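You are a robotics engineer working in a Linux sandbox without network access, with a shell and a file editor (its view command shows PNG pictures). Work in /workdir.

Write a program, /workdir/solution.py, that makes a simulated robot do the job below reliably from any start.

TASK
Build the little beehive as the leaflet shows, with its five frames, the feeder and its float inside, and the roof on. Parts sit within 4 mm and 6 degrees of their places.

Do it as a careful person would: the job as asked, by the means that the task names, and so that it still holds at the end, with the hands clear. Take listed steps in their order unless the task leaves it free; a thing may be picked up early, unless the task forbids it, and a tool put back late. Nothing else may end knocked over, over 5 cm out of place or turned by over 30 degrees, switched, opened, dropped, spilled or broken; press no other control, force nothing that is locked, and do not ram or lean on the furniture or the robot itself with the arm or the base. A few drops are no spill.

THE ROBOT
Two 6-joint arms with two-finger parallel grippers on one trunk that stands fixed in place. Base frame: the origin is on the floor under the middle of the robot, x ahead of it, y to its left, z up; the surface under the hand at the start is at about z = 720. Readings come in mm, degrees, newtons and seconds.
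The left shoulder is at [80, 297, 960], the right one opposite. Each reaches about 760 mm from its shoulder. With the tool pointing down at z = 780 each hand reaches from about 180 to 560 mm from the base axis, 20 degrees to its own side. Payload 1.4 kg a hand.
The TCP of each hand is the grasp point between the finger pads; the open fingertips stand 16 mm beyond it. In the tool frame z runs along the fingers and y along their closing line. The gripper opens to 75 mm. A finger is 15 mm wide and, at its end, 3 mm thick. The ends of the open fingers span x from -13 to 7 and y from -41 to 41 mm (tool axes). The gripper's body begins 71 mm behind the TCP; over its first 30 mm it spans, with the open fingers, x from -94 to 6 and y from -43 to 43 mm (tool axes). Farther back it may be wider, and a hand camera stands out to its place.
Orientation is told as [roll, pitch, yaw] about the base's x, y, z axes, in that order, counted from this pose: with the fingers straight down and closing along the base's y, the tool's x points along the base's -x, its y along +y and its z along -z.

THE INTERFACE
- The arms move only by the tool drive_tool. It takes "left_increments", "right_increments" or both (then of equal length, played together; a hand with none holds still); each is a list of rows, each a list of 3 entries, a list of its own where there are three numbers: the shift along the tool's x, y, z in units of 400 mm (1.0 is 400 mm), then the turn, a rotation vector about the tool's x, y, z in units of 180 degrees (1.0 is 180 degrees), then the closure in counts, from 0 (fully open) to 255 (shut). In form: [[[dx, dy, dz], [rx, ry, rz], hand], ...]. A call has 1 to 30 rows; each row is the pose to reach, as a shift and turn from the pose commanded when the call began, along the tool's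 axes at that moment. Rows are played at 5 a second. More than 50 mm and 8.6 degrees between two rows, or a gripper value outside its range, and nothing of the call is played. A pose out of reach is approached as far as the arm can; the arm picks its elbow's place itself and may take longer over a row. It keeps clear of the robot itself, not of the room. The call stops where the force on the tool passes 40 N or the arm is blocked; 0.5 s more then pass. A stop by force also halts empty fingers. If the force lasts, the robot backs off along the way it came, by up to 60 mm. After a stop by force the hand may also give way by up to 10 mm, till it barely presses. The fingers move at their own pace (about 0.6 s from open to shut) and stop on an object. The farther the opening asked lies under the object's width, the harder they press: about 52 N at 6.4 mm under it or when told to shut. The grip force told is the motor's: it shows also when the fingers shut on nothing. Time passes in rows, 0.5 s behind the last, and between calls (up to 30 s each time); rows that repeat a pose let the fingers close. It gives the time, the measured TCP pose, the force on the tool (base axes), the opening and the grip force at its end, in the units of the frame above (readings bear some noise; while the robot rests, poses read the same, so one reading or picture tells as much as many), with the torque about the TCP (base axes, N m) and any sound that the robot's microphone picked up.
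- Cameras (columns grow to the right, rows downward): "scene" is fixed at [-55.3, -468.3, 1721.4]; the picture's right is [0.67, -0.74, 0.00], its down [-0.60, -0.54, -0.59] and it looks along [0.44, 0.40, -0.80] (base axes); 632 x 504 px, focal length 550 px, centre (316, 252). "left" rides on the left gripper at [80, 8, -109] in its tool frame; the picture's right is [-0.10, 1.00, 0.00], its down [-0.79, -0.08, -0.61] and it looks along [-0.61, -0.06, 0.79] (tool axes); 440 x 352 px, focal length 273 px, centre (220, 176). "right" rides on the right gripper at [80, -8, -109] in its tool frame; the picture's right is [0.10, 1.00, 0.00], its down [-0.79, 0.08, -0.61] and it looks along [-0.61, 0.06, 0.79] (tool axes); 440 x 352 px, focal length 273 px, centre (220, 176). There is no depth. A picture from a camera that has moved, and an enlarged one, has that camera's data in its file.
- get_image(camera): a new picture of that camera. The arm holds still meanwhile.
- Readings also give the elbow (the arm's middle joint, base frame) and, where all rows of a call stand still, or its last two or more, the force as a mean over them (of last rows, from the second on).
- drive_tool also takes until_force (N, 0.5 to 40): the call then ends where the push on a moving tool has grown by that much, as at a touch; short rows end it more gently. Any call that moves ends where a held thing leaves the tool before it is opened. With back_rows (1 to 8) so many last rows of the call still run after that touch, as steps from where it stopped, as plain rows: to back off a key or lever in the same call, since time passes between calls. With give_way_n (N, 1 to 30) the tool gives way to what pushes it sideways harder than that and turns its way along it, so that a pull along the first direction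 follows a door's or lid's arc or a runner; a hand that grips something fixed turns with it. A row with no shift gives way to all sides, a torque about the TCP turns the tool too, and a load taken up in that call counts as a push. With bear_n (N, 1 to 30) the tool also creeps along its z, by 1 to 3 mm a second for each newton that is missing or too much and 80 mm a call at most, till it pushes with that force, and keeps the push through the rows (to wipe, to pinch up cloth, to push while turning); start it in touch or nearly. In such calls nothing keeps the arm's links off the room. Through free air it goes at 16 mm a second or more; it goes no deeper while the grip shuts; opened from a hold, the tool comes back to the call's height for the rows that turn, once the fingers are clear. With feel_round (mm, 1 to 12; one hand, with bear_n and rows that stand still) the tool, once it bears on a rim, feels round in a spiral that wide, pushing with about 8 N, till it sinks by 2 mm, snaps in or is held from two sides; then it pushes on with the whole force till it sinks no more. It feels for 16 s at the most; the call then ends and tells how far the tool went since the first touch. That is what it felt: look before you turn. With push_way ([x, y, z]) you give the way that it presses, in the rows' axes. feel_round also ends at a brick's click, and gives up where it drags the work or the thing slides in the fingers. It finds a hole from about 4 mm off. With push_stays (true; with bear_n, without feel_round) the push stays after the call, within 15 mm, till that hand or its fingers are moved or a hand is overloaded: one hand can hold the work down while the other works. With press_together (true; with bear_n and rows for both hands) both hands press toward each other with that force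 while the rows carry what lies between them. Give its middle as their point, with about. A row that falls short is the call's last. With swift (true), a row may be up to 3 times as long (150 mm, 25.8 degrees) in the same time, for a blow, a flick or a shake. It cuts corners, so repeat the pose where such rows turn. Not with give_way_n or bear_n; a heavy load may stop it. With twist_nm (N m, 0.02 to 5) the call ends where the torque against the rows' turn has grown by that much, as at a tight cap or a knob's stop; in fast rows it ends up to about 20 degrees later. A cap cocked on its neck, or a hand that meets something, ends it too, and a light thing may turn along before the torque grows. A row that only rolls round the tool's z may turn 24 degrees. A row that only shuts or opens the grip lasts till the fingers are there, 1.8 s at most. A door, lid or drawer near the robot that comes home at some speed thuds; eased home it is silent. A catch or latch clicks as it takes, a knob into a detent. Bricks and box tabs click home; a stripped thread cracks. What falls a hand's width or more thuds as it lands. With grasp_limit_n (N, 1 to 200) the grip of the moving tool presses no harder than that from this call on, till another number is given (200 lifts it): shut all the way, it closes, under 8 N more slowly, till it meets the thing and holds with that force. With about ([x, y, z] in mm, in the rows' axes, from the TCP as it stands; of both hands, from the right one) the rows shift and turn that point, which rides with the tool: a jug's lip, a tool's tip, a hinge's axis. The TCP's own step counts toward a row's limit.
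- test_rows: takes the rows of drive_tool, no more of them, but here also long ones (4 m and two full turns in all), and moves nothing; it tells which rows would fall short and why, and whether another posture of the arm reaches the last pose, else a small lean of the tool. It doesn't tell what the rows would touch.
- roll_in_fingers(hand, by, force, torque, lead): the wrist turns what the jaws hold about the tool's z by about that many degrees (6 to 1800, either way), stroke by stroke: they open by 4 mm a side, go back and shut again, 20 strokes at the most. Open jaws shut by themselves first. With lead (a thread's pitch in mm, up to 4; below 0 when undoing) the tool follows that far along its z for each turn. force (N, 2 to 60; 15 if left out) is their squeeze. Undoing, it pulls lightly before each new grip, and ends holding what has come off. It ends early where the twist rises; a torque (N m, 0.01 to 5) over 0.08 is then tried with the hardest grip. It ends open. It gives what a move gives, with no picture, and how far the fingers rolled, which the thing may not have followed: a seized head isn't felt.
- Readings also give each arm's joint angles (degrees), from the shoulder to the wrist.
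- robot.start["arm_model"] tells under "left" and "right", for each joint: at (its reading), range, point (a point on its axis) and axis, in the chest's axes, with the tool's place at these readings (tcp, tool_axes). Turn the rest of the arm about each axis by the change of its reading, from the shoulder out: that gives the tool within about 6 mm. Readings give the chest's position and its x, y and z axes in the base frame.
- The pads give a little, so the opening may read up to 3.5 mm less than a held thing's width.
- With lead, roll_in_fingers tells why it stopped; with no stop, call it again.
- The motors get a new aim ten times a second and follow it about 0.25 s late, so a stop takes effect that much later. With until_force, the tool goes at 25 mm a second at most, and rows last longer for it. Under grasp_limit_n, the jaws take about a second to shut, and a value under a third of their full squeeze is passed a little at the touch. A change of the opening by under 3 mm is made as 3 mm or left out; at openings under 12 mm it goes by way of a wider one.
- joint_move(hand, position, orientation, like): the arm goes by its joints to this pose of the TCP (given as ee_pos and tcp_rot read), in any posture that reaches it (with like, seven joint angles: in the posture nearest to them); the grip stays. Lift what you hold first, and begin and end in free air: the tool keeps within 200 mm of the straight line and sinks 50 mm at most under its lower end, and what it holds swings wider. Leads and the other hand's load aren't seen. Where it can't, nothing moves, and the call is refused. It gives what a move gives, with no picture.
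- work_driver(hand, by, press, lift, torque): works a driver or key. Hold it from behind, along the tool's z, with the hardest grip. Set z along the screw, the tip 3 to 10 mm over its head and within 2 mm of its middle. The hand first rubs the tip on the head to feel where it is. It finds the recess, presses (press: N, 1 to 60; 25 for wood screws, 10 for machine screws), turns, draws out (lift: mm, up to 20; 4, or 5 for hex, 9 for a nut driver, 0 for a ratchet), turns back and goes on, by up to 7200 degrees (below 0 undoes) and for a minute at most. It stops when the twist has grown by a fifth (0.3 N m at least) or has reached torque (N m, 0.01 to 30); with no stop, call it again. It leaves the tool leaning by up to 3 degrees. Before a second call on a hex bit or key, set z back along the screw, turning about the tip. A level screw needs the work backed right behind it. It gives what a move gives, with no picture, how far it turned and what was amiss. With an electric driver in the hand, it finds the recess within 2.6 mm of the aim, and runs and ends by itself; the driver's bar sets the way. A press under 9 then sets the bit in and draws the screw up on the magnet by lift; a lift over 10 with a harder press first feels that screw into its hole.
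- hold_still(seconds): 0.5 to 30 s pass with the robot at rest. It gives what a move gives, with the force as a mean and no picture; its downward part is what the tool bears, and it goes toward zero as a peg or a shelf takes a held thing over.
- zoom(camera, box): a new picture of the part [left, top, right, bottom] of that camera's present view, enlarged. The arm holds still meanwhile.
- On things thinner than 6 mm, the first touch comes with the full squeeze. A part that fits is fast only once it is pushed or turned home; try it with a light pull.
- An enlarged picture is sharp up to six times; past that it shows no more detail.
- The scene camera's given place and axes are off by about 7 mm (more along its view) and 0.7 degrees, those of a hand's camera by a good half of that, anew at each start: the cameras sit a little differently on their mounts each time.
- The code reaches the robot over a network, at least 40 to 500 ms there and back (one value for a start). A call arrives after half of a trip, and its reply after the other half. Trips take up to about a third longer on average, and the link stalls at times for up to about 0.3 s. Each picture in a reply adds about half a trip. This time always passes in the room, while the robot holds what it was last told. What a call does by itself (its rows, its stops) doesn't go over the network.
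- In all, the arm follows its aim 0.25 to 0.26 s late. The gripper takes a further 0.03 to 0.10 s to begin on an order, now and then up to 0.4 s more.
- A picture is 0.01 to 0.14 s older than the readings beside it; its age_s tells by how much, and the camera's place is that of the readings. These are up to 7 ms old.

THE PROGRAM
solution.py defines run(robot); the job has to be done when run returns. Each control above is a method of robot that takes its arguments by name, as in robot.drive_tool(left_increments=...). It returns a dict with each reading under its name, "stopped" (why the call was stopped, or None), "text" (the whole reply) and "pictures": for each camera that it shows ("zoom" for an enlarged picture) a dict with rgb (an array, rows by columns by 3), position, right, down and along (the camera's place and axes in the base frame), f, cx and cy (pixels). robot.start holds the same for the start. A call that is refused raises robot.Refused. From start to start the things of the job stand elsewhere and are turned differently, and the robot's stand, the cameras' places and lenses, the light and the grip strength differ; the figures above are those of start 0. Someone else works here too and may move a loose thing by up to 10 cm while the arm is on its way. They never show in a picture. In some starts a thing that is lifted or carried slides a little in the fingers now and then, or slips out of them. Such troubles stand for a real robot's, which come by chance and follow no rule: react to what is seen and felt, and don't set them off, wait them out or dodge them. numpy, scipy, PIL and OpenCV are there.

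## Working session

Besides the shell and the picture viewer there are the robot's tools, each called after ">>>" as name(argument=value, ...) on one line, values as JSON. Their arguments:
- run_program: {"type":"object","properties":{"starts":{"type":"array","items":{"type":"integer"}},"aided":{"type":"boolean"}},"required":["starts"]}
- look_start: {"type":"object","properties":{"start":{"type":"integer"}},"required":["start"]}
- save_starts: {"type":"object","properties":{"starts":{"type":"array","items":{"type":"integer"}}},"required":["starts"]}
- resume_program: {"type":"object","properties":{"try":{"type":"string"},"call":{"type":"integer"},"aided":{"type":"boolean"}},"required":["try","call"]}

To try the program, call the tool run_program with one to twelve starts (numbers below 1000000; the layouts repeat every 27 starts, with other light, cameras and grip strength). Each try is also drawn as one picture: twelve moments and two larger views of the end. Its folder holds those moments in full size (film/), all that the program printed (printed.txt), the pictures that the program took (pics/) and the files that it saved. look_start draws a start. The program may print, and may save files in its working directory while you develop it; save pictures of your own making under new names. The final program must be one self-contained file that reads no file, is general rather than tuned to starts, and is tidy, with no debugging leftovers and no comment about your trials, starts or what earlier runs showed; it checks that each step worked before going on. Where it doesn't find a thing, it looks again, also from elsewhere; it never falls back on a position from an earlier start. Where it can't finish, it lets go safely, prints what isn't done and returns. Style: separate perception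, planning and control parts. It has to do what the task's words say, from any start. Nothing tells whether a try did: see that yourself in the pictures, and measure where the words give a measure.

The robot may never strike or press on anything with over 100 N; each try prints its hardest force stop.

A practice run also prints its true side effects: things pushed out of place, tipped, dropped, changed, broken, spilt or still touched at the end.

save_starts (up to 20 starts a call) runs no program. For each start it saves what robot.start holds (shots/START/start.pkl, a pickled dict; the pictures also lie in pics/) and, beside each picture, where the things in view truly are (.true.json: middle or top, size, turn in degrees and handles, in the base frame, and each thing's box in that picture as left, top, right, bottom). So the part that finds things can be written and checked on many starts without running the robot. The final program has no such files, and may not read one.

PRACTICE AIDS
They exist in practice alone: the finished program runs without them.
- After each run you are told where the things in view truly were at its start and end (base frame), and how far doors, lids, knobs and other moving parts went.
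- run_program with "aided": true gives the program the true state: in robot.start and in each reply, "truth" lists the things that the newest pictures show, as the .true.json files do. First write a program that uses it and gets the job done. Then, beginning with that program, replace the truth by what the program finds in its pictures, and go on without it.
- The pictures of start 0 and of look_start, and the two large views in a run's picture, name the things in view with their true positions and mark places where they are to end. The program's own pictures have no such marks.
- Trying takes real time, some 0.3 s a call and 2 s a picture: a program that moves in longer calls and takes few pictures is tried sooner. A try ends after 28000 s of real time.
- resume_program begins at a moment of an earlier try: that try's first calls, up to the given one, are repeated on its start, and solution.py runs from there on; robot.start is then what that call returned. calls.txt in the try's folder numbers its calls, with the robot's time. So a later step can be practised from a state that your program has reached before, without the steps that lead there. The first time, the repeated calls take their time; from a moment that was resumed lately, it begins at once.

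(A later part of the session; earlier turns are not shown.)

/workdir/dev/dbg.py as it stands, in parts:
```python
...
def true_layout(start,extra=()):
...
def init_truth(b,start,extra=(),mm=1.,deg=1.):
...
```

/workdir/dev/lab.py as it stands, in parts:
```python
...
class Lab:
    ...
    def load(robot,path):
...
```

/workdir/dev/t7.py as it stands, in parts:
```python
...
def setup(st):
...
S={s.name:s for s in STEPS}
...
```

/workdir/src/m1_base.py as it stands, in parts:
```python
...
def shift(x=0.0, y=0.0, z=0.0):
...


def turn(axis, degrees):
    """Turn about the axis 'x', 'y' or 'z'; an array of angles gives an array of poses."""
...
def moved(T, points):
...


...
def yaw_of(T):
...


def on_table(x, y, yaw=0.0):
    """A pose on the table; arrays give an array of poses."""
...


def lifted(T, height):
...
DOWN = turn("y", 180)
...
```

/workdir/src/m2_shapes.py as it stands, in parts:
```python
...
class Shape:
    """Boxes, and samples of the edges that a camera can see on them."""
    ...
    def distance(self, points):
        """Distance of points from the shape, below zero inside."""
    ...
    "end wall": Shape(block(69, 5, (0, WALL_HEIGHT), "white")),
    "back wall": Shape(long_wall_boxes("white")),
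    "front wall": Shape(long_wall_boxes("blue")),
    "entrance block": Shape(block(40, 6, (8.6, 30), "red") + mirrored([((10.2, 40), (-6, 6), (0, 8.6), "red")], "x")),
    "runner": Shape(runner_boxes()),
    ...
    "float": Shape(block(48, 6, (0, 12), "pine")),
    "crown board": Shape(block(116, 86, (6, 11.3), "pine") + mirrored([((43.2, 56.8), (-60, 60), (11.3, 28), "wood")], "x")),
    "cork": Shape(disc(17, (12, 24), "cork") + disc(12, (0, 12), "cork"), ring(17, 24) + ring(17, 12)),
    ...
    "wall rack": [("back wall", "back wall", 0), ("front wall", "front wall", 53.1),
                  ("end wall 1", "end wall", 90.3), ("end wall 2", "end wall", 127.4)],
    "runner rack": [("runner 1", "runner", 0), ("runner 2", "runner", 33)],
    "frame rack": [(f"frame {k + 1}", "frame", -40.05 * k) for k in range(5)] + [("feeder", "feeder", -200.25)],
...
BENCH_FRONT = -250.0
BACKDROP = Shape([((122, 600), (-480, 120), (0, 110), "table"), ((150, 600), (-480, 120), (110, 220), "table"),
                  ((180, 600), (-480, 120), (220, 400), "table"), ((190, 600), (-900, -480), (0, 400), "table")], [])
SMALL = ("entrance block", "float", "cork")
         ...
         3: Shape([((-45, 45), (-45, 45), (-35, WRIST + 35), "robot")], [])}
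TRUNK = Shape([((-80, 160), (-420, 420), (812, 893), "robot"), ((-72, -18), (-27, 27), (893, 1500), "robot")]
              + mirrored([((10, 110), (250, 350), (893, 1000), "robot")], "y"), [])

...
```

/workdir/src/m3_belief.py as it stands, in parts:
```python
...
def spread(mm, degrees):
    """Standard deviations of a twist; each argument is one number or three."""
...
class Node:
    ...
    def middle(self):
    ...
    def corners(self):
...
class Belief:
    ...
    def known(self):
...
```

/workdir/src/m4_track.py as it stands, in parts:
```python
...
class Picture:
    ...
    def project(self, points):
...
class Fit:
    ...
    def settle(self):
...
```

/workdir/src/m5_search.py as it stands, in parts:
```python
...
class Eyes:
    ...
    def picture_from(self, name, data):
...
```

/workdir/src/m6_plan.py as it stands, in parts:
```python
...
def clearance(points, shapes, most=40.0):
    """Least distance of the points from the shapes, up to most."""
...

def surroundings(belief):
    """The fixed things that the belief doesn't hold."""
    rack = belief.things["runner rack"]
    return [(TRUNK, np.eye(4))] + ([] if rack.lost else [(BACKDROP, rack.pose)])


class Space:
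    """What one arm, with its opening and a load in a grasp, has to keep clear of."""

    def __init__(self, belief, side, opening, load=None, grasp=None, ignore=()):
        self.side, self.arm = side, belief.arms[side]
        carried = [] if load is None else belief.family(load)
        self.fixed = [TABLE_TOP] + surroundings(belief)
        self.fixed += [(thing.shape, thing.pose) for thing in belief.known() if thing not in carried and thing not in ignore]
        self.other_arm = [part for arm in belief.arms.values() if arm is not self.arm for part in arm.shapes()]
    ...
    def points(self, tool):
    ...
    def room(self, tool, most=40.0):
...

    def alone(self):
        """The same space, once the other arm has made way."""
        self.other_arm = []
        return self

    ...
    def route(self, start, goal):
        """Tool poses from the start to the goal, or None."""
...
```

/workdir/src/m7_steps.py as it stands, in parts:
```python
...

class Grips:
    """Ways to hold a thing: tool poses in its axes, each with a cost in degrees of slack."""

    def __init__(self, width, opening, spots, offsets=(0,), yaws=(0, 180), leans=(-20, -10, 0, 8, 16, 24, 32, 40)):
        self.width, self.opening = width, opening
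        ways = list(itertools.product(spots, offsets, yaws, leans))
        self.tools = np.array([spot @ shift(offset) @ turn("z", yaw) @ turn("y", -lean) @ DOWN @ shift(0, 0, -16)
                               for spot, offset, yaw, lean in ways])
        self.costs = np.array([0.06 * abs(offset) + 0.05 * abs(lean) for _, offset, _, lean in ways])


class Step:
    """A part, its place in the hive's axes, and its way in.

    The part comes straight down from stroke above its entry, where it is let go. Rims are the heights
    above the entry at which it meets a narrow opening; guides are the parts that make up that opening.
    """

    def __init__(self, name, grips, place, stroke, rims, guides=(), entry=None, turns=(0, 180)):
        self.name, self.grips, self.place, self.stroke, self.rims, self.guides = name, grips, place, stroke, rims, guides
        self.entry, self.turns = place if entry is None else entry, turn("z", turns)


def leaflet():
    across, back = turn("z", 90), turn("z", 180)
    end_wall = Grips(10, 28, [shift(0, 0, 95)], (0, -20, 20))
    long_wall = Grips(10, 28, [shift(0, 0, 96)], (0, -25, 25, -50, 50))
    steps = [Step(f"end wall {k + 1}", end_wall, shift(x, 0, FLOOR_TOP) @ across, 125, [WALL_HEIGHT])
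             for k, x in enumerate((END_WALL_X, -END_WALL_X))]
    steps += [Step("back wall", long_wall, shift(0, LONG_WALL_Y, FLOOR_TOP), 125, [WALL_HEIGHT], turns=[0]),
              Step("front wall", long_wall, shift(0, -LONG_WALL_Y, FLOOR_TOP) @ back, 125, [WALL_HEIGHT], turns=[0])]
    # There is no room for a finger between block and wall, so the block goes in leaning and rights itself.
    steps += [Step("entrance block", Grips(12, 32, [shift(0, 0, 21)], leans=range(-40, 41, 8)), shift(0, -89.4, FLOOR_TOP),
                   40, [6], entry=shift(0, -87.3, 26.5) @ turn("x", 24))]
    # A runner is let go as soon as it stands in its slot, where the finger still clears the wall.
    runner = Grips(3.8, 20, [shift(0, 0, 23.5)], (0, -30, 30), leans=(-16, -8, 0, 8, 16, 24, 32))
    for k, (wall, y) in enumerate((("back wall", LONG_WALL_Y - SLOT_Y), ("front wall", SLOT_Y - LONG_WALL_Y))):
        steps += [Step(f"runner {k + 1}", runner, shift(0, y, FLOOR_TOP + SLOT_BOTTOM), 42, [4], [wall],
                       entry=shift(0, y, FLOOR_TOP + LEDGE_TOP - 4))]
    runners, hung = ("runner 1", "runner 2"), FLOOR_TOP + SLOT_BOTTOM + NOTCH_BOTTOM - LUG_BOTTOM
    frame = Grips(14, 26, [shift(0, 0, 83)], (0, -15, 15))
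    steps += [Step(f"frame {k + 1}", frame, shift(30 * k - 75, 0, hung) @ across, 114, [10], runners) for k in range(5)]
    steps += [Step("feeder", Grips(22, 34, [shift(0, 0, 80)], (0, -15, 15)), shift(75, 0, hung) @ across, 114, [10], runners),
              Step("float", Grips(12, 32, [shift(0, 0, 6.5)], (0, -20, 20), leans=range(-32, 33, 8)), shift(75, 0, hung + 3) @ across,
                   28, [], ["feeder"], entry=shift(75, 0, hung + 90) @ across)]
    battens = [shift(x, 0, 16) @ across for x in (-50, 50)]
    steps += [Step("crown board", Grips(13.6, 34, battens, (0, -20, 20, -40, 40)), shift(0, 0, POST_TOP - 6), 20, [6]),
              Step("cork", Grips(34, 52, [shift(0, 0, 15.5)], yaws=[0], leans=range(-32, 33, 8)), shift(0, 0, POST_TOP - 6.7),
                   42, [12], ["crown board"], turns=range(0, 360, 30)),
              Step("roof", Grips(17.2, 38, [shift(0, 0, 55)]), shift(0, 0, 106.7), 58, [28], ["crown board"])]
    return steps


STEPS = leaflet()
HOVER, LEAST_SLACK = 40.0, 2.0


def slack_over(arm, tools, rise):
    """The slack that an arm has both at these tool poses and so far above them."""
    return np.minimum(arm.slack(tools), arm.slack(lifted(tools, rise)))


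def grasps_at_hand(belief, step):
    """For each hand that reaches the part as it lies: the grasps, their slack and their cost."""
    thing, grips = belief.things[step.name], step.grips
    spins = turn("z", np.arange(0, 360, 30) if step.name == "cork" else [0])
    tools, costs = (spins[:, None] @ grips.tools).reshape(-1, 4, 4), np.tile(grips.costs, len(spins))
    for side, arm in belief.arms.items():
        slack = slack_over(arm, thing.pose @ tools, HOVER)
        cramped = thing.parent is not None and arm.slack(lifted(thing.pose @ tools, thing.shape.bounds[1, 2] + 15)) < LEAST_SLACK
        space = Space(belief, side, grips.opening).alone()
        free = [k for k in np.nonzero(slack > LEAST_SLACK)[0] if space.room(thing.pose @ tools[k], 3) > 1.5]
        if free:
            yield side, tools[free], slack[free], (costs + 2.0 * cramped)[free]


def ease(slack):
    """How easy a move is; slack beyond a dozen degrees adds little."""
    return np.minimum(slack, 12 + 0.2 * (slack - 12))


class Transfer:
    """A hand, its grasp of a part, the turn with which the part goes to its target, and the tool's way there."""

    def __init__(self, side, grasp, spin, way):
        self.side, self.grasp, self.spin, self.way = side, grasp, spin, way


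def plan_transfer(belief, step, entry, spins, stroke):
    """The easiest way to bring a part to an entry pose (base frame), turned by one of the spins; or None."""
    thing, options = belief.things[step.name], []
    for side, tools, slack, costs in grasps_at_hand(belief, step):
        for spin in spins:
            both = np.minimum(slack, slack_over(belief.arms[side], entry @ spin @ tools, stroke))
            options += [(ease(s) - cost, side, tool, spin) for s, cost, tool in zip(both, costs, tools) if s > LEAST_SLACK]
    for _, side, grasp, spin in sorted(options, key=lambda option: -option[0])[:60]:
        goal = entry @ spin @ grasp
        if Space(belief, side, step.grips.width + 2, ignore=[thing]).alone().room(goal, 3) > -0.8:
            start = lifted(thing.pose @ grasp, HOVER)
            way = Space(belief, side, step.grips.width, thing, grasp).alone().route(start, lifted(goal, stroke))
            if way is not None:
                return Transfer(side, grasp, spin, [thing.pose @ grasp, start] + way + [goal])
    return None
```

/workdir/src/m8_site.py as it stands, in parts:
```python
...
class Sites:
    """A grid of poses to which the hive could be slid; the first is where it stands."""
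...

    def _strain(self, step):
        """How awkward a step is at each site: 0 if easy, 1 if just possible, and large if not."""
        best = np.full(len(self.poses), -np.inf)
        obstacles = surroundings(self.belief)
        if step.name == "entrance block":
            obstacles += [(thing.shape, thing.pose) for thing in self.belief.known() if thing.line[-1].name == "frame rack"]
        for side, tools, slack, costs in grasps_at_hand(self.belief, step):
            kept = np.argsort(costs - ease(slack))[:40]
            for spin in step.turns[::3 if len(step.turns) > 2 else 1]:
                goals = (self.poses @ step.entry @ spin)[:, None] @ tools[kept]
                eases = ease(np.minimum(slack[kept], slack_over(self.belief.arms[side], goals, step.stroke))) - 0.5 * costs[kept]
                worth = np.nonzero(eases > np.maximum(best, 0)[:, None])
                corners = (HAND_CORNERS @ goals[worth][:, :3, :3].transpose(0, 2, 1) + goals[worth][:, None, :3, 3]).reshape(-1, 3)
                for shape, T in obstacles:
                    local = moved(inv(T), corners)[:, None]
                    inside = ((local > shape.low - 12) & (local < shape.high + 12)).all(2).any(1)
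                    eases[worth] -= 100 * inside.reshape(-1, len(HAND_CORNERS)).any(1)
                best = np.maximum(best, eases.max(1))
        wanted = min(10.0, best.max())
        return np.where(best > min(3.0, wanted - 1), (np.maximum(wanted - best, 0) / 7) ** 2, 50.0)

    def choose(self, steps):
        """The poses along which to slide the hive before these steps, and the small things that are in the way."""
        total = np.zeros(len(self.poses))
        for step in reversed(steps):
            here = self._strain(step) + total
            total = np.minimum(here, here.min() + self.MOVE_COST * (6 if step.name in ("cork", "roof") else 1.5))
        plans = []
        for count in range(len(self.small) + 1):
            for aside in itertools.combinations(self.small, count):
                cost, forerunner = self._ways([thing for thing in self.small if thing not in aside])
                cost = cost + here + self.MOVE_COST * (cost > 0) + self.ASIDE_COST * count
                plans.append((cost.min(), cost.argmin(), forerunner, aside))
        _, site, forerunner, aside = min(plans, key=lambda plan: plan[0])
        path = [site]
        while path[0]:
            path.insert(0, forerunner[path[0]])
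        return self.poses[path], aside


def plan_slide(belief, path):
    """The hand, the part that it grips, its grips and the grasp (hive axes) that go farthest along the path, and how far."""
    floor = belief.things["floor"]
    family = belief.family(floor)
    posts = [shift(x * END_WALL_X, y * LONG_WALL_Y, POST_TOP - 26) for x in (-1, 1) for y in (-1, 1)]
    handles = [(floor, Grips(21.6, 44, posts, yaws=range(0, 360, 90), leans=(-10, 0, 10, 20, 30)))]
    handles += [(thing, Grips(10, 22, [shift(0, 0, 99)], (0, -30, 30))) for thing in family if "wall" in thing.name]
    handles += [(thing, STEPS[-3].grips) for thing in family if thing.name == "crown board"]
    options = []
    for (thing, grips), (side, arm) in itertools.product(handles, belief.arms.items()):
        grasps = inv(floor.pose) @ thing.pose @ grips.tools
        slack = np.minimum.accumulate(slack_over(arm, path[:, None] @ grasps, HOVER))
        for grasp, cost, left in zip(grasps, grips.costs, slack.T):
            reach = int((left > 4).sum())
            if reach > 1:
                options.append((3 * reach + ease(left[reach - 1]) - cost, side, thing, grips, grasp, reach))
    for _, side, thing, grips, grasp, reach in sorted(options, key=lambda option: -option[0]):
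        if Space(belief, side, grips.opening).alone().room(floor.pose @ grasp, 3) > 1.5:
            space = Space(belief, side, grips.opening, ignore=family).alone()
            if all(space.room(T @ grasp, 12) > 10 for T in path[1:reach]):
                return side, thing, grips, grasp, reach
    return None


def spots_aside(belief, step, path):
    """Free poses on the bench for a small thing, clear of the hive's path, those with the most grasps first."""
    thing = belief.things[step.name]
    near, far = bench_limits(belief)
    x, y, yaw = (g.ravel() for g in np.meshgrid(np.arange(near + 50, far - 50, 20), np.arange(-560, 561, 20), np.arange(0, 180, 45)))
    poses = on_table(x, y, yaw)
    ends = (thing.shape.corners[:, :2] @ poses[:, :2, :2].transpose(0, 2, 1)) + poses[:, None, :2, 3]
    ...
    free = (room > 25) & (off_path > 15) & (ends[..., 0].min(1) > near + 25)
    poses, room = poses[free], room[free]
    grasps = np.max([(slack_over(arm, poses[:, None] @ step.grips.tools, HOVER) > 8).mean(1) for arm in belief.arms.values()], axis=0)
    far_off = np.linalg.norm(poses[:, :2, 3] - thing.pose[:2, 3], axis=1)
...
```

View /workdir/v/a.png

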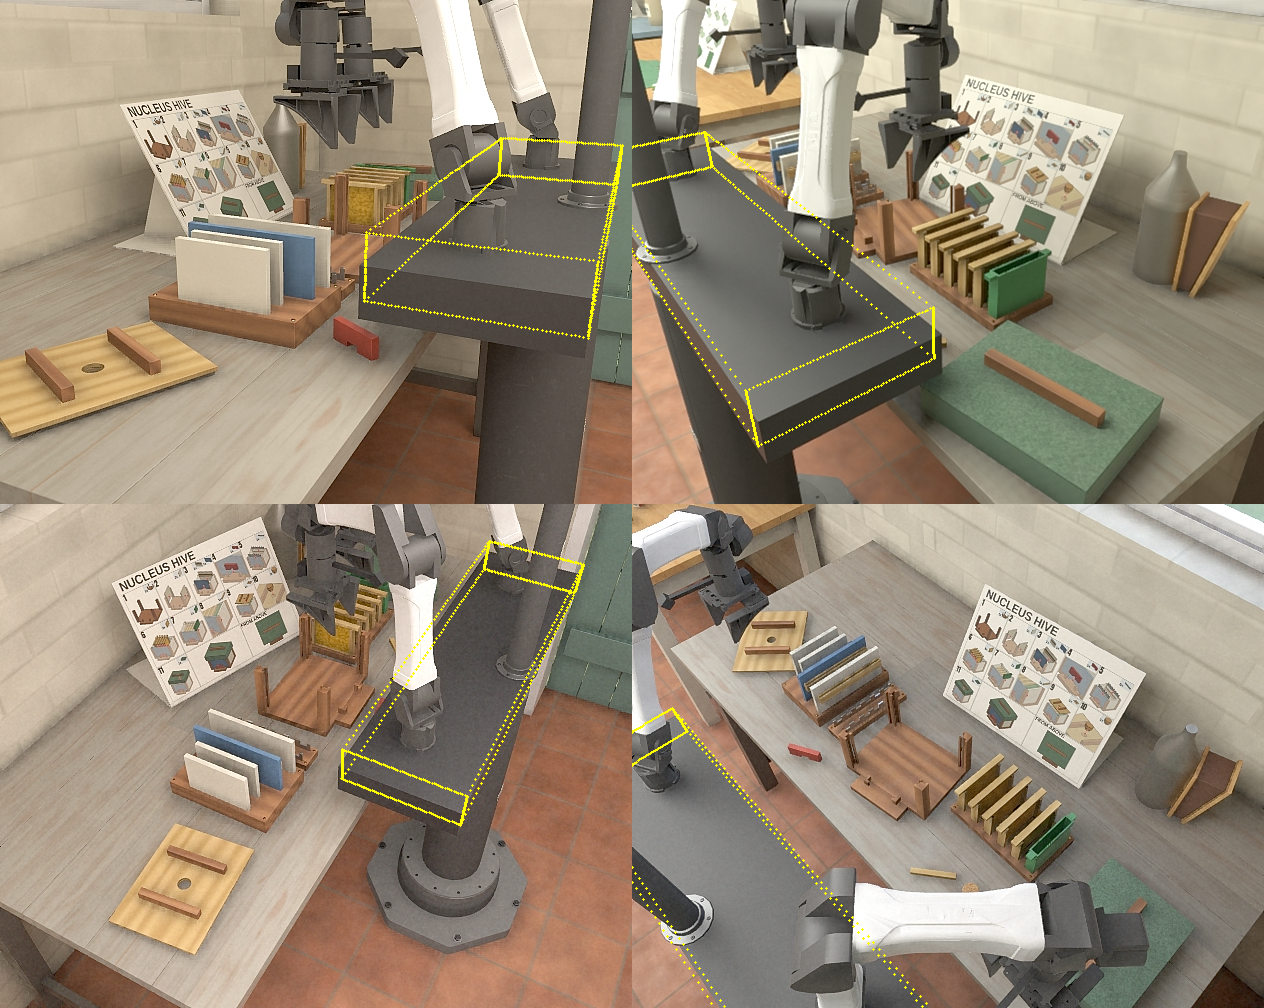

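```bash
cd /workdir/dev; cat > t9.py <<'E'
from t7 import *
from scipy.optimize import least_squares
P={}
for st in (5,8,13,1):
    d=pickle.load(open(f'/workdir/shots/{st}/start.pkl','rb'));b=Belief(d);init_truth(b,st);e=Eyes(type('R',(),dict(start=d)),b)
    P[st]=e.picture_from('scene',d['pictures']['scene']);e.fit(P[st]).settle()
obs=[(5,1,1,1,360,266),(5,1,1,0,360,317),(5,0,1,1,586,296),(5,0,1,0,583,355),(13,1,1,1,339,258),(13,1,1,0,341,283),(13,0,1,1,464,304),(13,0,1,0,459,331),(8,1,-1,1,310,337),(8,1,-1,0,308,373),(8,0,-1,1,125,423),(8,0,-1,0,137,461)]
f=lambda p:np.concatenate([P[s].project(np.array([p[i],j*p[2],p[3+k]]))[0]-[u,v] for s,i,j,k,u,v in obs])
r=least_squares(f,[-80,160,420,790,850]);print(r.x,r.fun)
# leaflet: corners in 5, 8, 13, 1  (top left, top right, bottom right, bottom left)
L={13:[(111,76),(261,13),None,(170,201)],1:[(353,80),(514,173),(457,283),(313,192)],8:[(336,75),(493,103),(452,263),None]}
for st,c in L.items():
    X,Y=true_layout(st)['runner rack'][:2,3]
    def pts(p): return moved(on_table(p[0],p[1],p[2])@turn('y',p[3]),[(0,p[4],p[5]),(0,-p[4],p[5]),(0,-p[4],0),(0,p[4],0)])
    r=least_squares(lambda p:np.concatenate([P[st].project(q)[0]-u for q,u in zip(pts(p),c) if u]),[X+180,Y-200,0,20,200,300]);print(st,r.x-[X,Y,0,0,0,0],np.abs(r.fun).max(),(pts(r.x)-[X,Y,720]).round().tolist())
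E
python3 t9.py
```

```text
[-76.75 162.11 429.67 795.58 857.77] [ 0.8  -0.7  -0.52  0.11  3.61  2.14 -0.96  1.07  0.16  3.66 -2.42  0.44 -3.29  4.45 -3.27 -1.1  -2.53 -3.41 -0.05 -1.55  1.03 -3.1  -1.93 -0.11]
13 [ 205.64 -187.1   -20.28   30.92  208.11  304.36] 2.842170943040401e-14 [[424.0, -46.0, 261.0], [280.0, -437.0, 261.0], [133.0, -382.0, 0.0], [278.0, 8.0, 0.0]]
1 [ 208.62 -282.41    5.46   25.89  212.94  296.35] 2.6962560869963568 [[317.0, -58.0, 267.0], [358.0, -482.0, 267.0], [229.0, -494.0, 0.0], [188.0, -70.0, 0.0]]
8 [ 202.26 -334.5    15.47   18.07  173.81  307.27] 6.798757112846943e-10 [[248.0, -142.0, 292.0], [340.0, -477.0, 292.0], [249.0, -502.0, 0.0], [156.0, -167.0, 0.0]]
```

```bash
cd /workdir
python3 - <<'E'
p='src/m2_shapes.py';s=open(p).read()
old=s[s.index('BACKDROP = Shape('):s.index('SMALL = ')]
s=s.replace(old,'''BACKDROP = Shape([((125 + 0.45 * z, 600), (-560, 60), (z, z + 50), "table") for z in range(0, 300, 50)]
                 + [((230, 600), (-900, -560), (0, 300), "table")], [])
''')
s=s.replace('((-80, 160), (-420, 420), (812, 893), "robot"), ((-72, -18), (-27, 27), (893, 1500), "robot")','((-80, 161), (-428, 428), (796, 860), "robot"), ((-72, -18), (-27, 27), (860, 1500), "robot")').replace('((10, 110), (250, 350), (893, 1000), "robot")','((10, 110), (250, 350), (860, 1000), "robot")')
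open(p,'w').write(s)

p='src/m6_plan.py';s=open(p).read()
old=s[s.index('def surroundings('):s.index('class Space:')]
s=s.replace(old,'''def surroundings(belief):
    """The fixed things that the belief doesn't hold; the leaflet can't stand where a small part lies."""
    rack = belief.things["runner rack"]
    if rack.lost:
        return [(TRUNK, np.eye(4))]
    small = [thing for thing in belief.known() if thing.name in SMALL and thing.parent is None]
    behind = max([0] + [thing.corners[:, 0].max() + 10 - rack.pose[0, 3] - BACKDROP.low[0, 0] for thing in small])
    return [(TRUNK, np.eye(4)), (BACKDROP, rack.pose @ shift(behind))]


''')
open(p,'w').write(s)

p='src/m7_steps.py';s=open(p).read()
old=s[s.index('class Grips:'):s.index('class Step:')]
s=s.replace(old,'''class Grips:
    """Ways to hold a thing, as tool poses in its axes, each with a cost in degrees of slack.

    With a skew the open hand comes in rolled by that much, and the thing yields as the fingers shut.
    """

    def __init__(self, width, opening, spots, offsets=(0,), yaws=(0, 180), leans=(-20, -10, 0, 8, 16, 24, 32, 40), skews=(0,)):
        self.width, self.opening = width, opening
        ways = list(itertools.product(spots, offsets, yaws, leans, skews))
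        tips = DOWN @ shift(0, 0, -16)
        self.held = np.array([spot @ shift(offset) @ turn("z", yaw) @ turn("y", -lean) @ tips for spot, offset, yaw, lean, _ in ways])
        self.open = np.array([spot @ shift(offset) @ turn("z", yaw) @ turn("x", skew) @ turn("y", -lean) @ tips
                              for spot, offset, yaw, lean, skew in ways])
        self.costs = np.array([0.06 * abs(offset) + 0.05 * abs(lean) + 0.4 * abs(skew) for _, offset, _, lean, skew in ways])


''')
s=s.replace('''Grips(12, 32, [shift(0, 0, 21)], leans=range(-40, 41, 8)), shift''','''Grips(12, 32, [shift(0, 0, 21)], (0, -15, 15), leans=range(-32, 33, 8)), shift''')
s=s.replace('''Grips(34, 52, [shift(0, 0, 15.5)], yaws=[0], leans=range(-32, 33, 8))''','''Grips(34, 50, [shift(0, 0, 15.5)], yaws=range(0, 360, 30), leans=range(-24, 41, 8))''')
s=s.replace("turns=range(0, 360, 30)),","turns=range(0, 360, 45)),")
old=s[s.index('HOVER, LEAST_SLACK'):]
s=s.replace(old,'''HOVER, LEAST_SLACK = 40.0, 2.0

# Grips that need only bring a part to a better spot on the bench.
ROUGH_GRIPS = {
    "entrance block": Grips(12, 32, [shift(0, 0, 16)], (0, -15, 15, -30, 30), skews=(0, -12, 12, -24, 24)),
    "float": Grips(12, 28, [shift(0, 0, 4), shift(0, 0, 6.5)], (0, -20, 20, -38, 38), skews=(0, -10, 10, -20, 20)),
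    "cork": Grips(34, 48, [shift(0, 0, 14)], yaws=range(0, 360, 15), leans=range(-32, 41, 8)),
    "crown board": Grips(13.6, 30, [shift(x, 0, 18) @ turn("z", 90) for x in (-50, 50)], (0, -25, 25, -48, 48), skews=(0, -10, 10, -20, 20)),
    "roof": Grips(17.2, 34, [shift(0, 0, 57)], (0, -20, 20), skews=(0, -10, 10, -20, 20)),
}


def slack_over(arm, tools, rise):
    """The slack that an arm has both at these tool poses and so far above them."""
    return np.minimum(arm.slack(tools), arm.slack(lifted(tools, rise)))


def ease(slack):
    """How easy a move is; slack beyond a dozen degrees adds little."""
    return np.minimum(slack, 12 + 0.2 * (slack - 12))


def grasps_at_hand(belief, thing, grips, gone=()):
    """For each hand that reaches the thing as it lies: which of the grips it can take, their slack and their cost."""
    for side, arm in belief.arms.items():
        tools = thing.pose @ grips.open
        slack = slack_over(arm, tools, HOVER)
        cramped = thing.parent is not None and arm.slack(lifted(tools, thing.shape.bounds[1, 2] + 15)) < LEAST_SLACK
        space = Space(belief, side, grips.opening, ignore=gone).alone()
        free = [k for k in np.nonzero(slack > LEAST_SLACK)[0] if space.room(tools[k], 3) > 1.2 and space.off_trunk(tools[k])]
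        if free:
            yield side, np.array(free), slack[free], (grips.costs + 2.0 * cramped)[free]


class Transfer:
    """A hand, its grip of a part, the spin with which the part goes to its target, and the tool's way there."""

    def __init__(self, side, grips, grip, spin, way):
        self.side, self.grips, self.grip, self.spin, self.way = side, grips, grip, spin, way


def plan_transfer(belief, thing, grips, targets, stroke):
    """The easiest way to bring a thing down onto one of these poses (base frame), or None."""
    options = []
    for side, free, slack, costs in grasps_at_hand(belief, thing, grips):
        for target, pose in enumerate(targets):
            both = np.minimum(slack, slack_over(belief.arms[side], pose @ grips.held[free], stroke))
            options += [(ease(s) - cost, side, grip, target) for s, cost, grip in zip(both, costs, free) if s > LEAST_SLACK]
    for _, side, grip, target in sorted(options, key=lambda option: -option[0])[:80]:
        start, goal = thing.pose @ grips.open[grip], targets[target] @ grips.held[grip]
        empty = Space(belief, side, grips.width + 2, ignore=[thing]).alone()
        if empty.room(goal, 3) > -0.8 and empty.off_trunk(goal):
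            way = Space(belief, side, grips.width, thing, grips.held[grip]).alone().route(lifted(start, HOVER), lifted(goal, stroke))
            if way is not None:
                return Transfer(side, grips, grip, target, [start, lifted(start, HOVER)] + way + [goal])
    return None
''').replace("the spin with which the part goes to its target","which target it goes to").replace("grip, spin, way):\n        self.side, self.grips, self.grip, self.spin, self.way = side, grips, grip, spin, way","grip, target, way):\n        self.side, self.grips, self.grip, self.target, self.way = side, grips, grip, target, way")
open(p,'w').write(s)

p='src/m6_plan.py';s=open(p).read()
s=s.replace('''    def alone(self):''','''    def off_trunk(self, tool):
        """The robot won't let its hand come nearer to its trunk than a few millimetres."""
        return clearance(moved(tool, self.hand), [(TRUNK, np.eye(4))], 10) > 8

    def alone(self):''')
open(p,'w').write(s)

p='src/m8_site.py';s=open(p).read()
s=s.replace("def _strain(self, step):","def _strain(self, step, gone):")
old=s[s.index('        for side, tools, slack, costs in grasps_at_hand('):s.index('                eases = ease(')]
s=s.replace(old,'''        thing, grips = self.belief.things[step.name], step.grips
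        fetched = ("left" if thing.middle[1] > 0 else "right", np.arange(len(grips.costs)), np.full(len(grips.costs), 12.0), grips.costs)
        for side, free, slack, costs in list(grasps_at_hand(self.belief, thing, grips, gone)) or [fetched]:
            kept = np.argsort(costs - ease(slack))[:50]
            for spin in step.turns[::max(1, len(step.turns) // 2)]:
                goals = (self.poses @ step.entry @ spin)[:, None] @ grips.held[free[kept]]
''')
s=s.replace('''        for step in reversed(steps):
            here = self._strain(step) + total''','''        for k, step in reversed(list(enumerate(steps))):
            here = self._strain(step, [self.belief.things[earlier.name] for earlier in steps[:k]]) + total''')
s=s.replace("thing.pose @ grips.tools","thing.pose @ grips.held").replace("step.grips.tools","step.grips.held")
open(p,'w').write(s)
E
cat > dev/t6.py <<'E'
"offline planning of the whole job"
from t7 import *
import time
def aside(b,a,path,out):
    spots=spots_aside(b,S[a.name],path)[:40];p=plan_transfer(b,a,ROUGH_GRIPS[a.name],spots,HOVER)
    if p: a.local=spots[p.target];out.append('aside %s %s c%.0f'%(a.name,a.local[:2,3].round(),p.grips.costs[p.grip]))
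    else: out.append('NOASIDE '+a.name)
for st in eval(sys.argv[1]):
    b=setup(st);fl=b.things['floor'];out=[];t0=time.time()
    steps=[s for s in STEPS if not b.things[s.name].lost]
    for k,step in enumerate(steps):
        th=b.things[step.name]
        if th.parent is None and not list(grasps_at_hand(b,th,step.grips)): aside(b,th,fl.pose[None],out)
        t=time.time();path,asi=Sites(b).choose(steps[k:]) if step.name in('end wall 1','back wall','entrance block','runner 1','frame 1','feeder','float','crown board','cork') else ([0],0)
        if len(path)>1:
            out.append('\n   SLIDE %s -> %s n%d %.1fs'%(np.r_[path[0][:2,3],yaw_of(path[0])].round(),np.r_[path[-1][:2,3],yaw_of(path[-1])].round(),len(path),time.time()-t))
            for a in asi: aside(b,a,path,out)
            while len(path)>1:
                r=plan_slide(b,path)
                if r is None: out.append('NOSLIDE');fl.local=path[-1];break
                out.append('by %s %s %d'%(r[0],r[1].name,r[4]));path=path[r[4]-1:];fl.local=path[0]
        p=plan_transfer(b,th,step.grips,fl.pose@step.entry@step.turns,step.stroke)
        if p is None: out.append('NOPLAN '+step.name);spin=np.eye(4)
        else: out.append('%s:%s%.0f'%(step.name[:2]+step.name[-1],p.side[0],b.arms[p.side].slack(np.array([p.way[i] for i in (0,1,-2,-1)])).min()));spin=step.turns[p.target]
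        b.put(th,fl,step.place@spin,spread(.1,.1))
    print(st,'%.0fs'%(time.time()-t0),*out,flush=True)
E
cd dev; export OMP_NUM_THREADS=1 OPENBLAS_NUM_THREADS=1; (timeout 550 python3 t6.py "range(0,14,2)" > /tmp/a.txt 2>&1 &) ; timeout 550 python3 t6.py "range(1,14,2)"; sleep 5; cat /tmp/a.txt
```

```text
1 21s 
   SLIDE [494.  46. -81.] -> [464.  56. -81.] n3 3.4s by left floor 3 en1:l12 en2:l40 bal:l11 NOPLAN front wall NOPLAN entrance block NOPLAN runner 1 ru2:l18 fr1:r9 fr2:r13 fr3:r18 fr4:r23 fr5:r26 fer:r30 flt:r29 crd:l17
3 15s 
   SLIDE [406. 142. 170.] -> [ 346.  112. -150.] n5 2.6s by left floor 5 en1:l38 en2:l39 bal:l13 frl:l29 NOPLAN entrance block ru1:l21 ru2:l30 fr1:l26 fr2:l25 fr3:l18 fr4:r17 fr5:r23 fer:r29 flt:r17 NOASIDE crown board NOPLAN crown board
5 10s 
   SLIDE [312.  15. -86.] -> [ 312.   -5. -166.] n9 1.5s by left floor 9 en1:l38 en2:l28 bal:l12 frl:l29 NOPLAN entrance block ru1:l11 ru2:l27 fr1:r26 fr2:r31 fr3:r32 fr4:r35 fr5:r38 fer:r40 crd:l40 NOASIDE cork NOPLAN cork
7 21s en1:l32 NOPLAN end wall 2 
   SLIDE [464. -29. 178.] -> [ 344.    1. -112.] n9 3.8s aside float [ 355. -260.] c0 by left floor 9 bal:l11 frl:l9 NOPLAN entrance block ru1:l12 ru2:l21 fr1:r12 fr2:r17 fr3:r22 fr4:r26 fr5:r29 fer:r29 flt:r34 crd:l34
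9 18s en1:l41 en2:l18 
   SLIDE [496. 157. 105.] -> [ 361.  107. -105.] n20 3.2s by left floor 12 by left floor 9 bal:l12 frl:l11 NOPLAN entrance block ru1:l19 ru2:l23 fr1:l18 fr2:l18 fr3:l12 fr4:r13 fr5:r21 fer:r27 crd:l17 rof:r22
11 19s en1:l26 en2:l40 
   SLIDE [470.  98. -95.] -> [425.  78. -95.] n4 3.3s by left floor 4 bal:l9 frl:l7 
   SLIDE [425.  78. -95.] -> [425.  78. -75.] n3 2.8s by left end wall 2 3 NOPLAN entrance block ru1:l7 ru2:l20 fr1:l16 fr2:r17 fr3:r22 fr4:r26 fr5:r29 fer:r32 flt:r31 crd:l17
13 11s en1:l37 en2:l39 bal:l24 frl:l11 aside entrance block [ 301. -480.] c6 enk:r32 ru1:l19 ru2:l30 fr1:l32 fr2:l30 fr3:l24 fr4:l15 fr5:r21 fer:r27 flt:l18 crd:l36
0 23s en1:l17 NOPLAN end wall 2 
   SLIDE [484. 187. 179.] -> [ 349.  167. -141.] n10 3.9s aside cork [ 335. -160.] c2 by left floor 10 bal:l10 frl:l27 enk:l27 ru1:l23 ru2:l21 fr1:l31 fr2:l26 fr3:l20 fr4:l14 fr5:r7 fer:r17 flt:l19 crd:l3 cok:l35
2 16s 
   SLIDE [422. 183.  97.] -> [ 347.  163. -143.] n14 3.4s by left floor 14 en1:l26 en2:l34 bal:l10 frl:l28 enk:l28 ru1:l23 ru2:l21 fr1:l31 fr2:l26 fr3:l20 fr4:l14 fr5:r10 fer:r19 flt:r20 crd:l14
4 13s 
   SLIDE [439. 144. -95.] -> [379. 134. -95.] n5 2.4s by left floor 5 en1:l38 en2:l37 bal:l16 frl:l13 NOPLAN entrance block ru1:l18 ru2:l30 fr1:l30 fr2:l25 fr3:l18 fr4:r12 fr5:r19 fer:r25 flt:l30 crd:l20
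6 11s 
   SLIDE [392. 181. -91.] -> [ 362.  191. -101.] n3 1.8s by left floor 3 en1:l42 en2:l35 bal:l9 frl:l14 NOASIDE entrance block NOPLAN entrance block ru1:l25 ru2:l31 fr1:l34 fr2:l33 fr3:l28 fr4:l26 fr5:l17 fer:r10 flt:r15 crd:l24
8 10s 
   SLIDE [ 419.   46. -100.] -> [ 404.   46. -100.] n2 1.9s by left floor 2 en1:l28 en2:l39 bal:l9 frl:l10 ru1:l13 ru2:l24 fr1:l20 fr2:r12 fr3:r19 fr4:r25 fr5:r29 fer:r30 aside float [ 261. -220.] c7 flt:r24 crd:l36 rof:r24
10 17s 
   SLIDE [539.  45. -83.] -> [449.  45. -83.] n7 3.6s by left floor 7 en1:l14 en2:l40 bal:l13 NOPLAN front wall enk:l39 NOPLAN runner 1 ru2:l18 fr1:r12 fr2:r16 fr3:r22 fr4:r26 fr5:r29 fer:r32 flt:r29 crd:l35
12 15s 
   SLIDE [377. 170. -18.] -> [347. 160. -88.] n8 3.0s by left floor 8 en1:l41 en2:l35 bal:l24 frl:l11 NOPLAN entrance block ru1:l22 ru2:l31 fr1:l26 fr2:l24 fr3:l18 fr4:r11 fr5:r19 fer:r25 flt:r17 crd:l17
```

```bash
cd /workdir/dev; cat >> t7.py <<'E'
def blame(b,sp,tool):
    pts=sp.points(tool);names={id(t.shape):t.name for t in b.things.values()};names.update({id(TRUNK):'trunk',id(BACKDROP):'backdrop',id(TABLE_TOP[0]):'table'})
    r,n,(sh,T)=min(((clearance(pts,[f],30),names[id(f[0])],f) for f in sp.fixed),key=lambda x:x[0])
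    k=sh.distance(moved(inv(T),pts)).argmin();return '%s %.1f at %s'%(n,r,moved(inv(tool),pts[k]).round())
def why(b,thing,grips,targets,stroke,n=4):
    O=[]
    for side,free,slack,costs in grasps_at_hand(b,thing,grips):
        for t,pose in enumerate(targets):
            both=np.minimum(slack,slack_over(b.arms[side],pose@grips.held[free],stroke));O+=[(ease(s)-c,side,g,t) for s,c,g in zip(both,costs,free) if s>2]
    print(thing.name,'options',len(O))
    if not O:
        for side,arm in b.arms.items():
            s=slack_over(arm,thing.pose@grips.open,HOVER);sp=Space(b,side,grips.opening).alone()
            R=sorted(((min(sp.room(thing.pose@grips.open[k],10),clearance(moved(thing.pose@grips.open[k],sp.hand),[(TRUNK,np.eye(4))],20)-7),k) for k in np.nonzero(s>2)[0]),reverse=True)
            print(side,'best slack',s.max().round(1))
            for r,k in R[:n]: print('  ',side,k,s[k].round(),round(r,1),blame(b,sp,thing.pose@grips.open[k]))
    for e,side,g,t in sorted(O,reverse=True)[:n]:
        goal=targets[t]@grips.held[g];start=lifted(thing.pose@grips.open[g],HOVER);sp=Space(b,side,grips.width,thing,grips.held[g]).alone()
        print('  ',round(e),side,g,'goal:',blame(b,Space(b,side,grips.width+2,ignore=[thing]).alone(),goal),'| hover',blame(b,sp,lifted(goal,stroke)),'| start',blame(b,sp,start))
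def case(st,site,name):
    b=setup(st);fl=b.things['floor'];fl.local=on_table(*site)
    for s in STEPS:
        if s.name==name: break
        if not b.things[s.name].lost: b.put(b.things[s.name],fl,s.place,spread(.1,.1))
    return b,b.things[name],s
E
sed -i 's/^if __name__==.__main__.:/if 0:/' t7.py
cat > t10.py <<'E'
from t7 import *
for st,site,name in ((0,(484,187,179),'end wall 2'),(1,(464,56,-81),'front wall'),(1,(464,56,-81),'entrance block'),(1,(464,56,-81),'runner 1'),(3,(346,112,-150),'entrance block'),(12,(347,160,-88),'entrance block')):
    b,t,s=case(st,site,name);why(b,t,s.grips,b.things['floor'].pose@s.entry@s.turns,s.stroke,3)
for st,site,name in ((3,(346,112,-150),'crown board'),(5,(312,-5,-166),'cork'),(6,(362,191,-101),'entrance block')):
    b,t,s=case(st,site,name);why(b,t,ROUGH_GRIPS[name],spots_aside(b,s,b.things['floor'].pose[None])[:40],HOVER,3)
E
python3 t10.py
```

```text
end wall 2 options 0
left best slack 35.8
   left 39 31.0 9.0 end wall 2 9.0 at [ -7. -14.  14.]
   left 38 25.0 9.0 end wall 2 9.0 at [ -7. -14.  14.]
   left 37 18.0 9.0 end wall 2 9.0 at [ -7. -14.  14.]
right best slack -6.1
front wall options 0
left best slack 47.8
   left 50 17.0 8.1 front wall 8.1 at [ -7. -17.  16.]
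   left 18 10.0 8.1 front wall 8.1 at [ -7. -17.  16.]
   left 51 26.0 7.2 front wall 7.2 at [  6. -17.  16.]
right best slack -6.1
entrance block options 17
   17 left 50 goal: front wall 4.7 at [ 6. 10. 16.] | hover front wall 0.5 at [-44.   6.  43.] | start floor 15.3 at [-94. -16. -45.]
   17 left 49 goal: front wall 5.0 at [-0. 10. 16.] | hover front wall 0.5 at [10.  6. 37.] | start floor 5.6 at [-94. -16. -52.]
   17 left 15 goal: front wall 3.8 at [  9.  44. -62.] | hover front wall 0.5 at [37.  6. 27.] | start floor 19.2 at [-94. -16. -45.]
runner 1 options 0
left best slack 43.7
   left 31 9.0 0.2 floor 0.2 at [  9. -44. -76.]
   left 2 7.0 -2.7 floor -2.7 at [ -5. -40. -71.]
   left 20 44.0 -2.9 floor -2.9 at [-72. -39. -45.]
right best slack -6.1
entrance block options 6
   15 left 12 goal: floor -2.6 at [-94. -44. -62.] | hover front wall 0.5 at [-35.  -6.  32.] | start front wall 8.8 at [-94.  44. -62.]
   14 left 47 goal: front wall -4.9 at [-94. -36. -45.] | hover front wall 0.2 at [-94. -35. -45.] | start front wall 11.3 at [-94.  44. -91.]
   14 left 13 goal: floor 1.6 at [-94. -36. -45.] | hover front wall 0.5 at [-33.  -6.  37.] | start front wall 19.9 at [-94.  35. -52.]
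entrance block options 24
   16 left 3 goal: floor -2.6 at [-94.  44. -62.] | hover front wall 0.5 at [-20.   6.  34.] | start table 30.0 at [-13.  -6.  35.]
   16 left 39 goal: floor -4.2 at [-83.  36. -45.] | hover front wall 0.5 at [-13.   6.  35.] | start table 30.0 at [ 2. -6. 37.]
   15 left 2 goal: floor -7.6 at [-94.  36. -52.] | hover floor -1.1 at [-94.  25. -45.] | start table 30.0 at [-16.  -6.  33.]
crown board options 0
left best slack 8.6
   left 734 5.0 0.4 crown board 0.4 at [ -7. -18.  16.]
   left 729 7.0 -0.8 crown board -0.8 at [ -7. -18.  16.]
   left 569 5.0 -0.8 crown board -0.8 at [ -7. -18.  16.]
right best slack -6.1
cork options 0
left best slack 29.0
   left 107 10.0 -3.7 frame 5 -3.7 at [  72.  -10. -126.]
   left 117 7.0 -4.2 back wall -4.2 at [  85.   -8. -103.]
   left 98 22.0 -4.6 end wall 2 -4.6 at [  20.   10. -116.]
right best slack 43.5
   right 107 28.0 -3.7 frame 5 -3.7 at [  72.  -10. -126.]
   right 117 30.0 -4.2 back wall -4.2 at [  85.   -8. -103.]
   right 98 28.0 -4.6 end wall 2 -4.6 at [  20.   10. -116.]
entrance block options 0
left best slack 46.7
   left 396 22.0 -4.9 floor -4.9 at [-60.  46. -71.]
   left 160 26.0 -4.9 front wall -4.9 at [-60. -46. -59.]
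   left 324 36.0 -4.9 front wall -4.9 at [-38. -35. -45.]
right best slack 46.8
   right 167 9.0 -4.9 front wall -4.9 at [-83. -26. -71.]
   right 7 14.0 -5.0 front wall -4.9 at [-94. -26. -76.]
   right 9 16.0 -5.8 floor -5.8 at [-27. -45. -52.]
```

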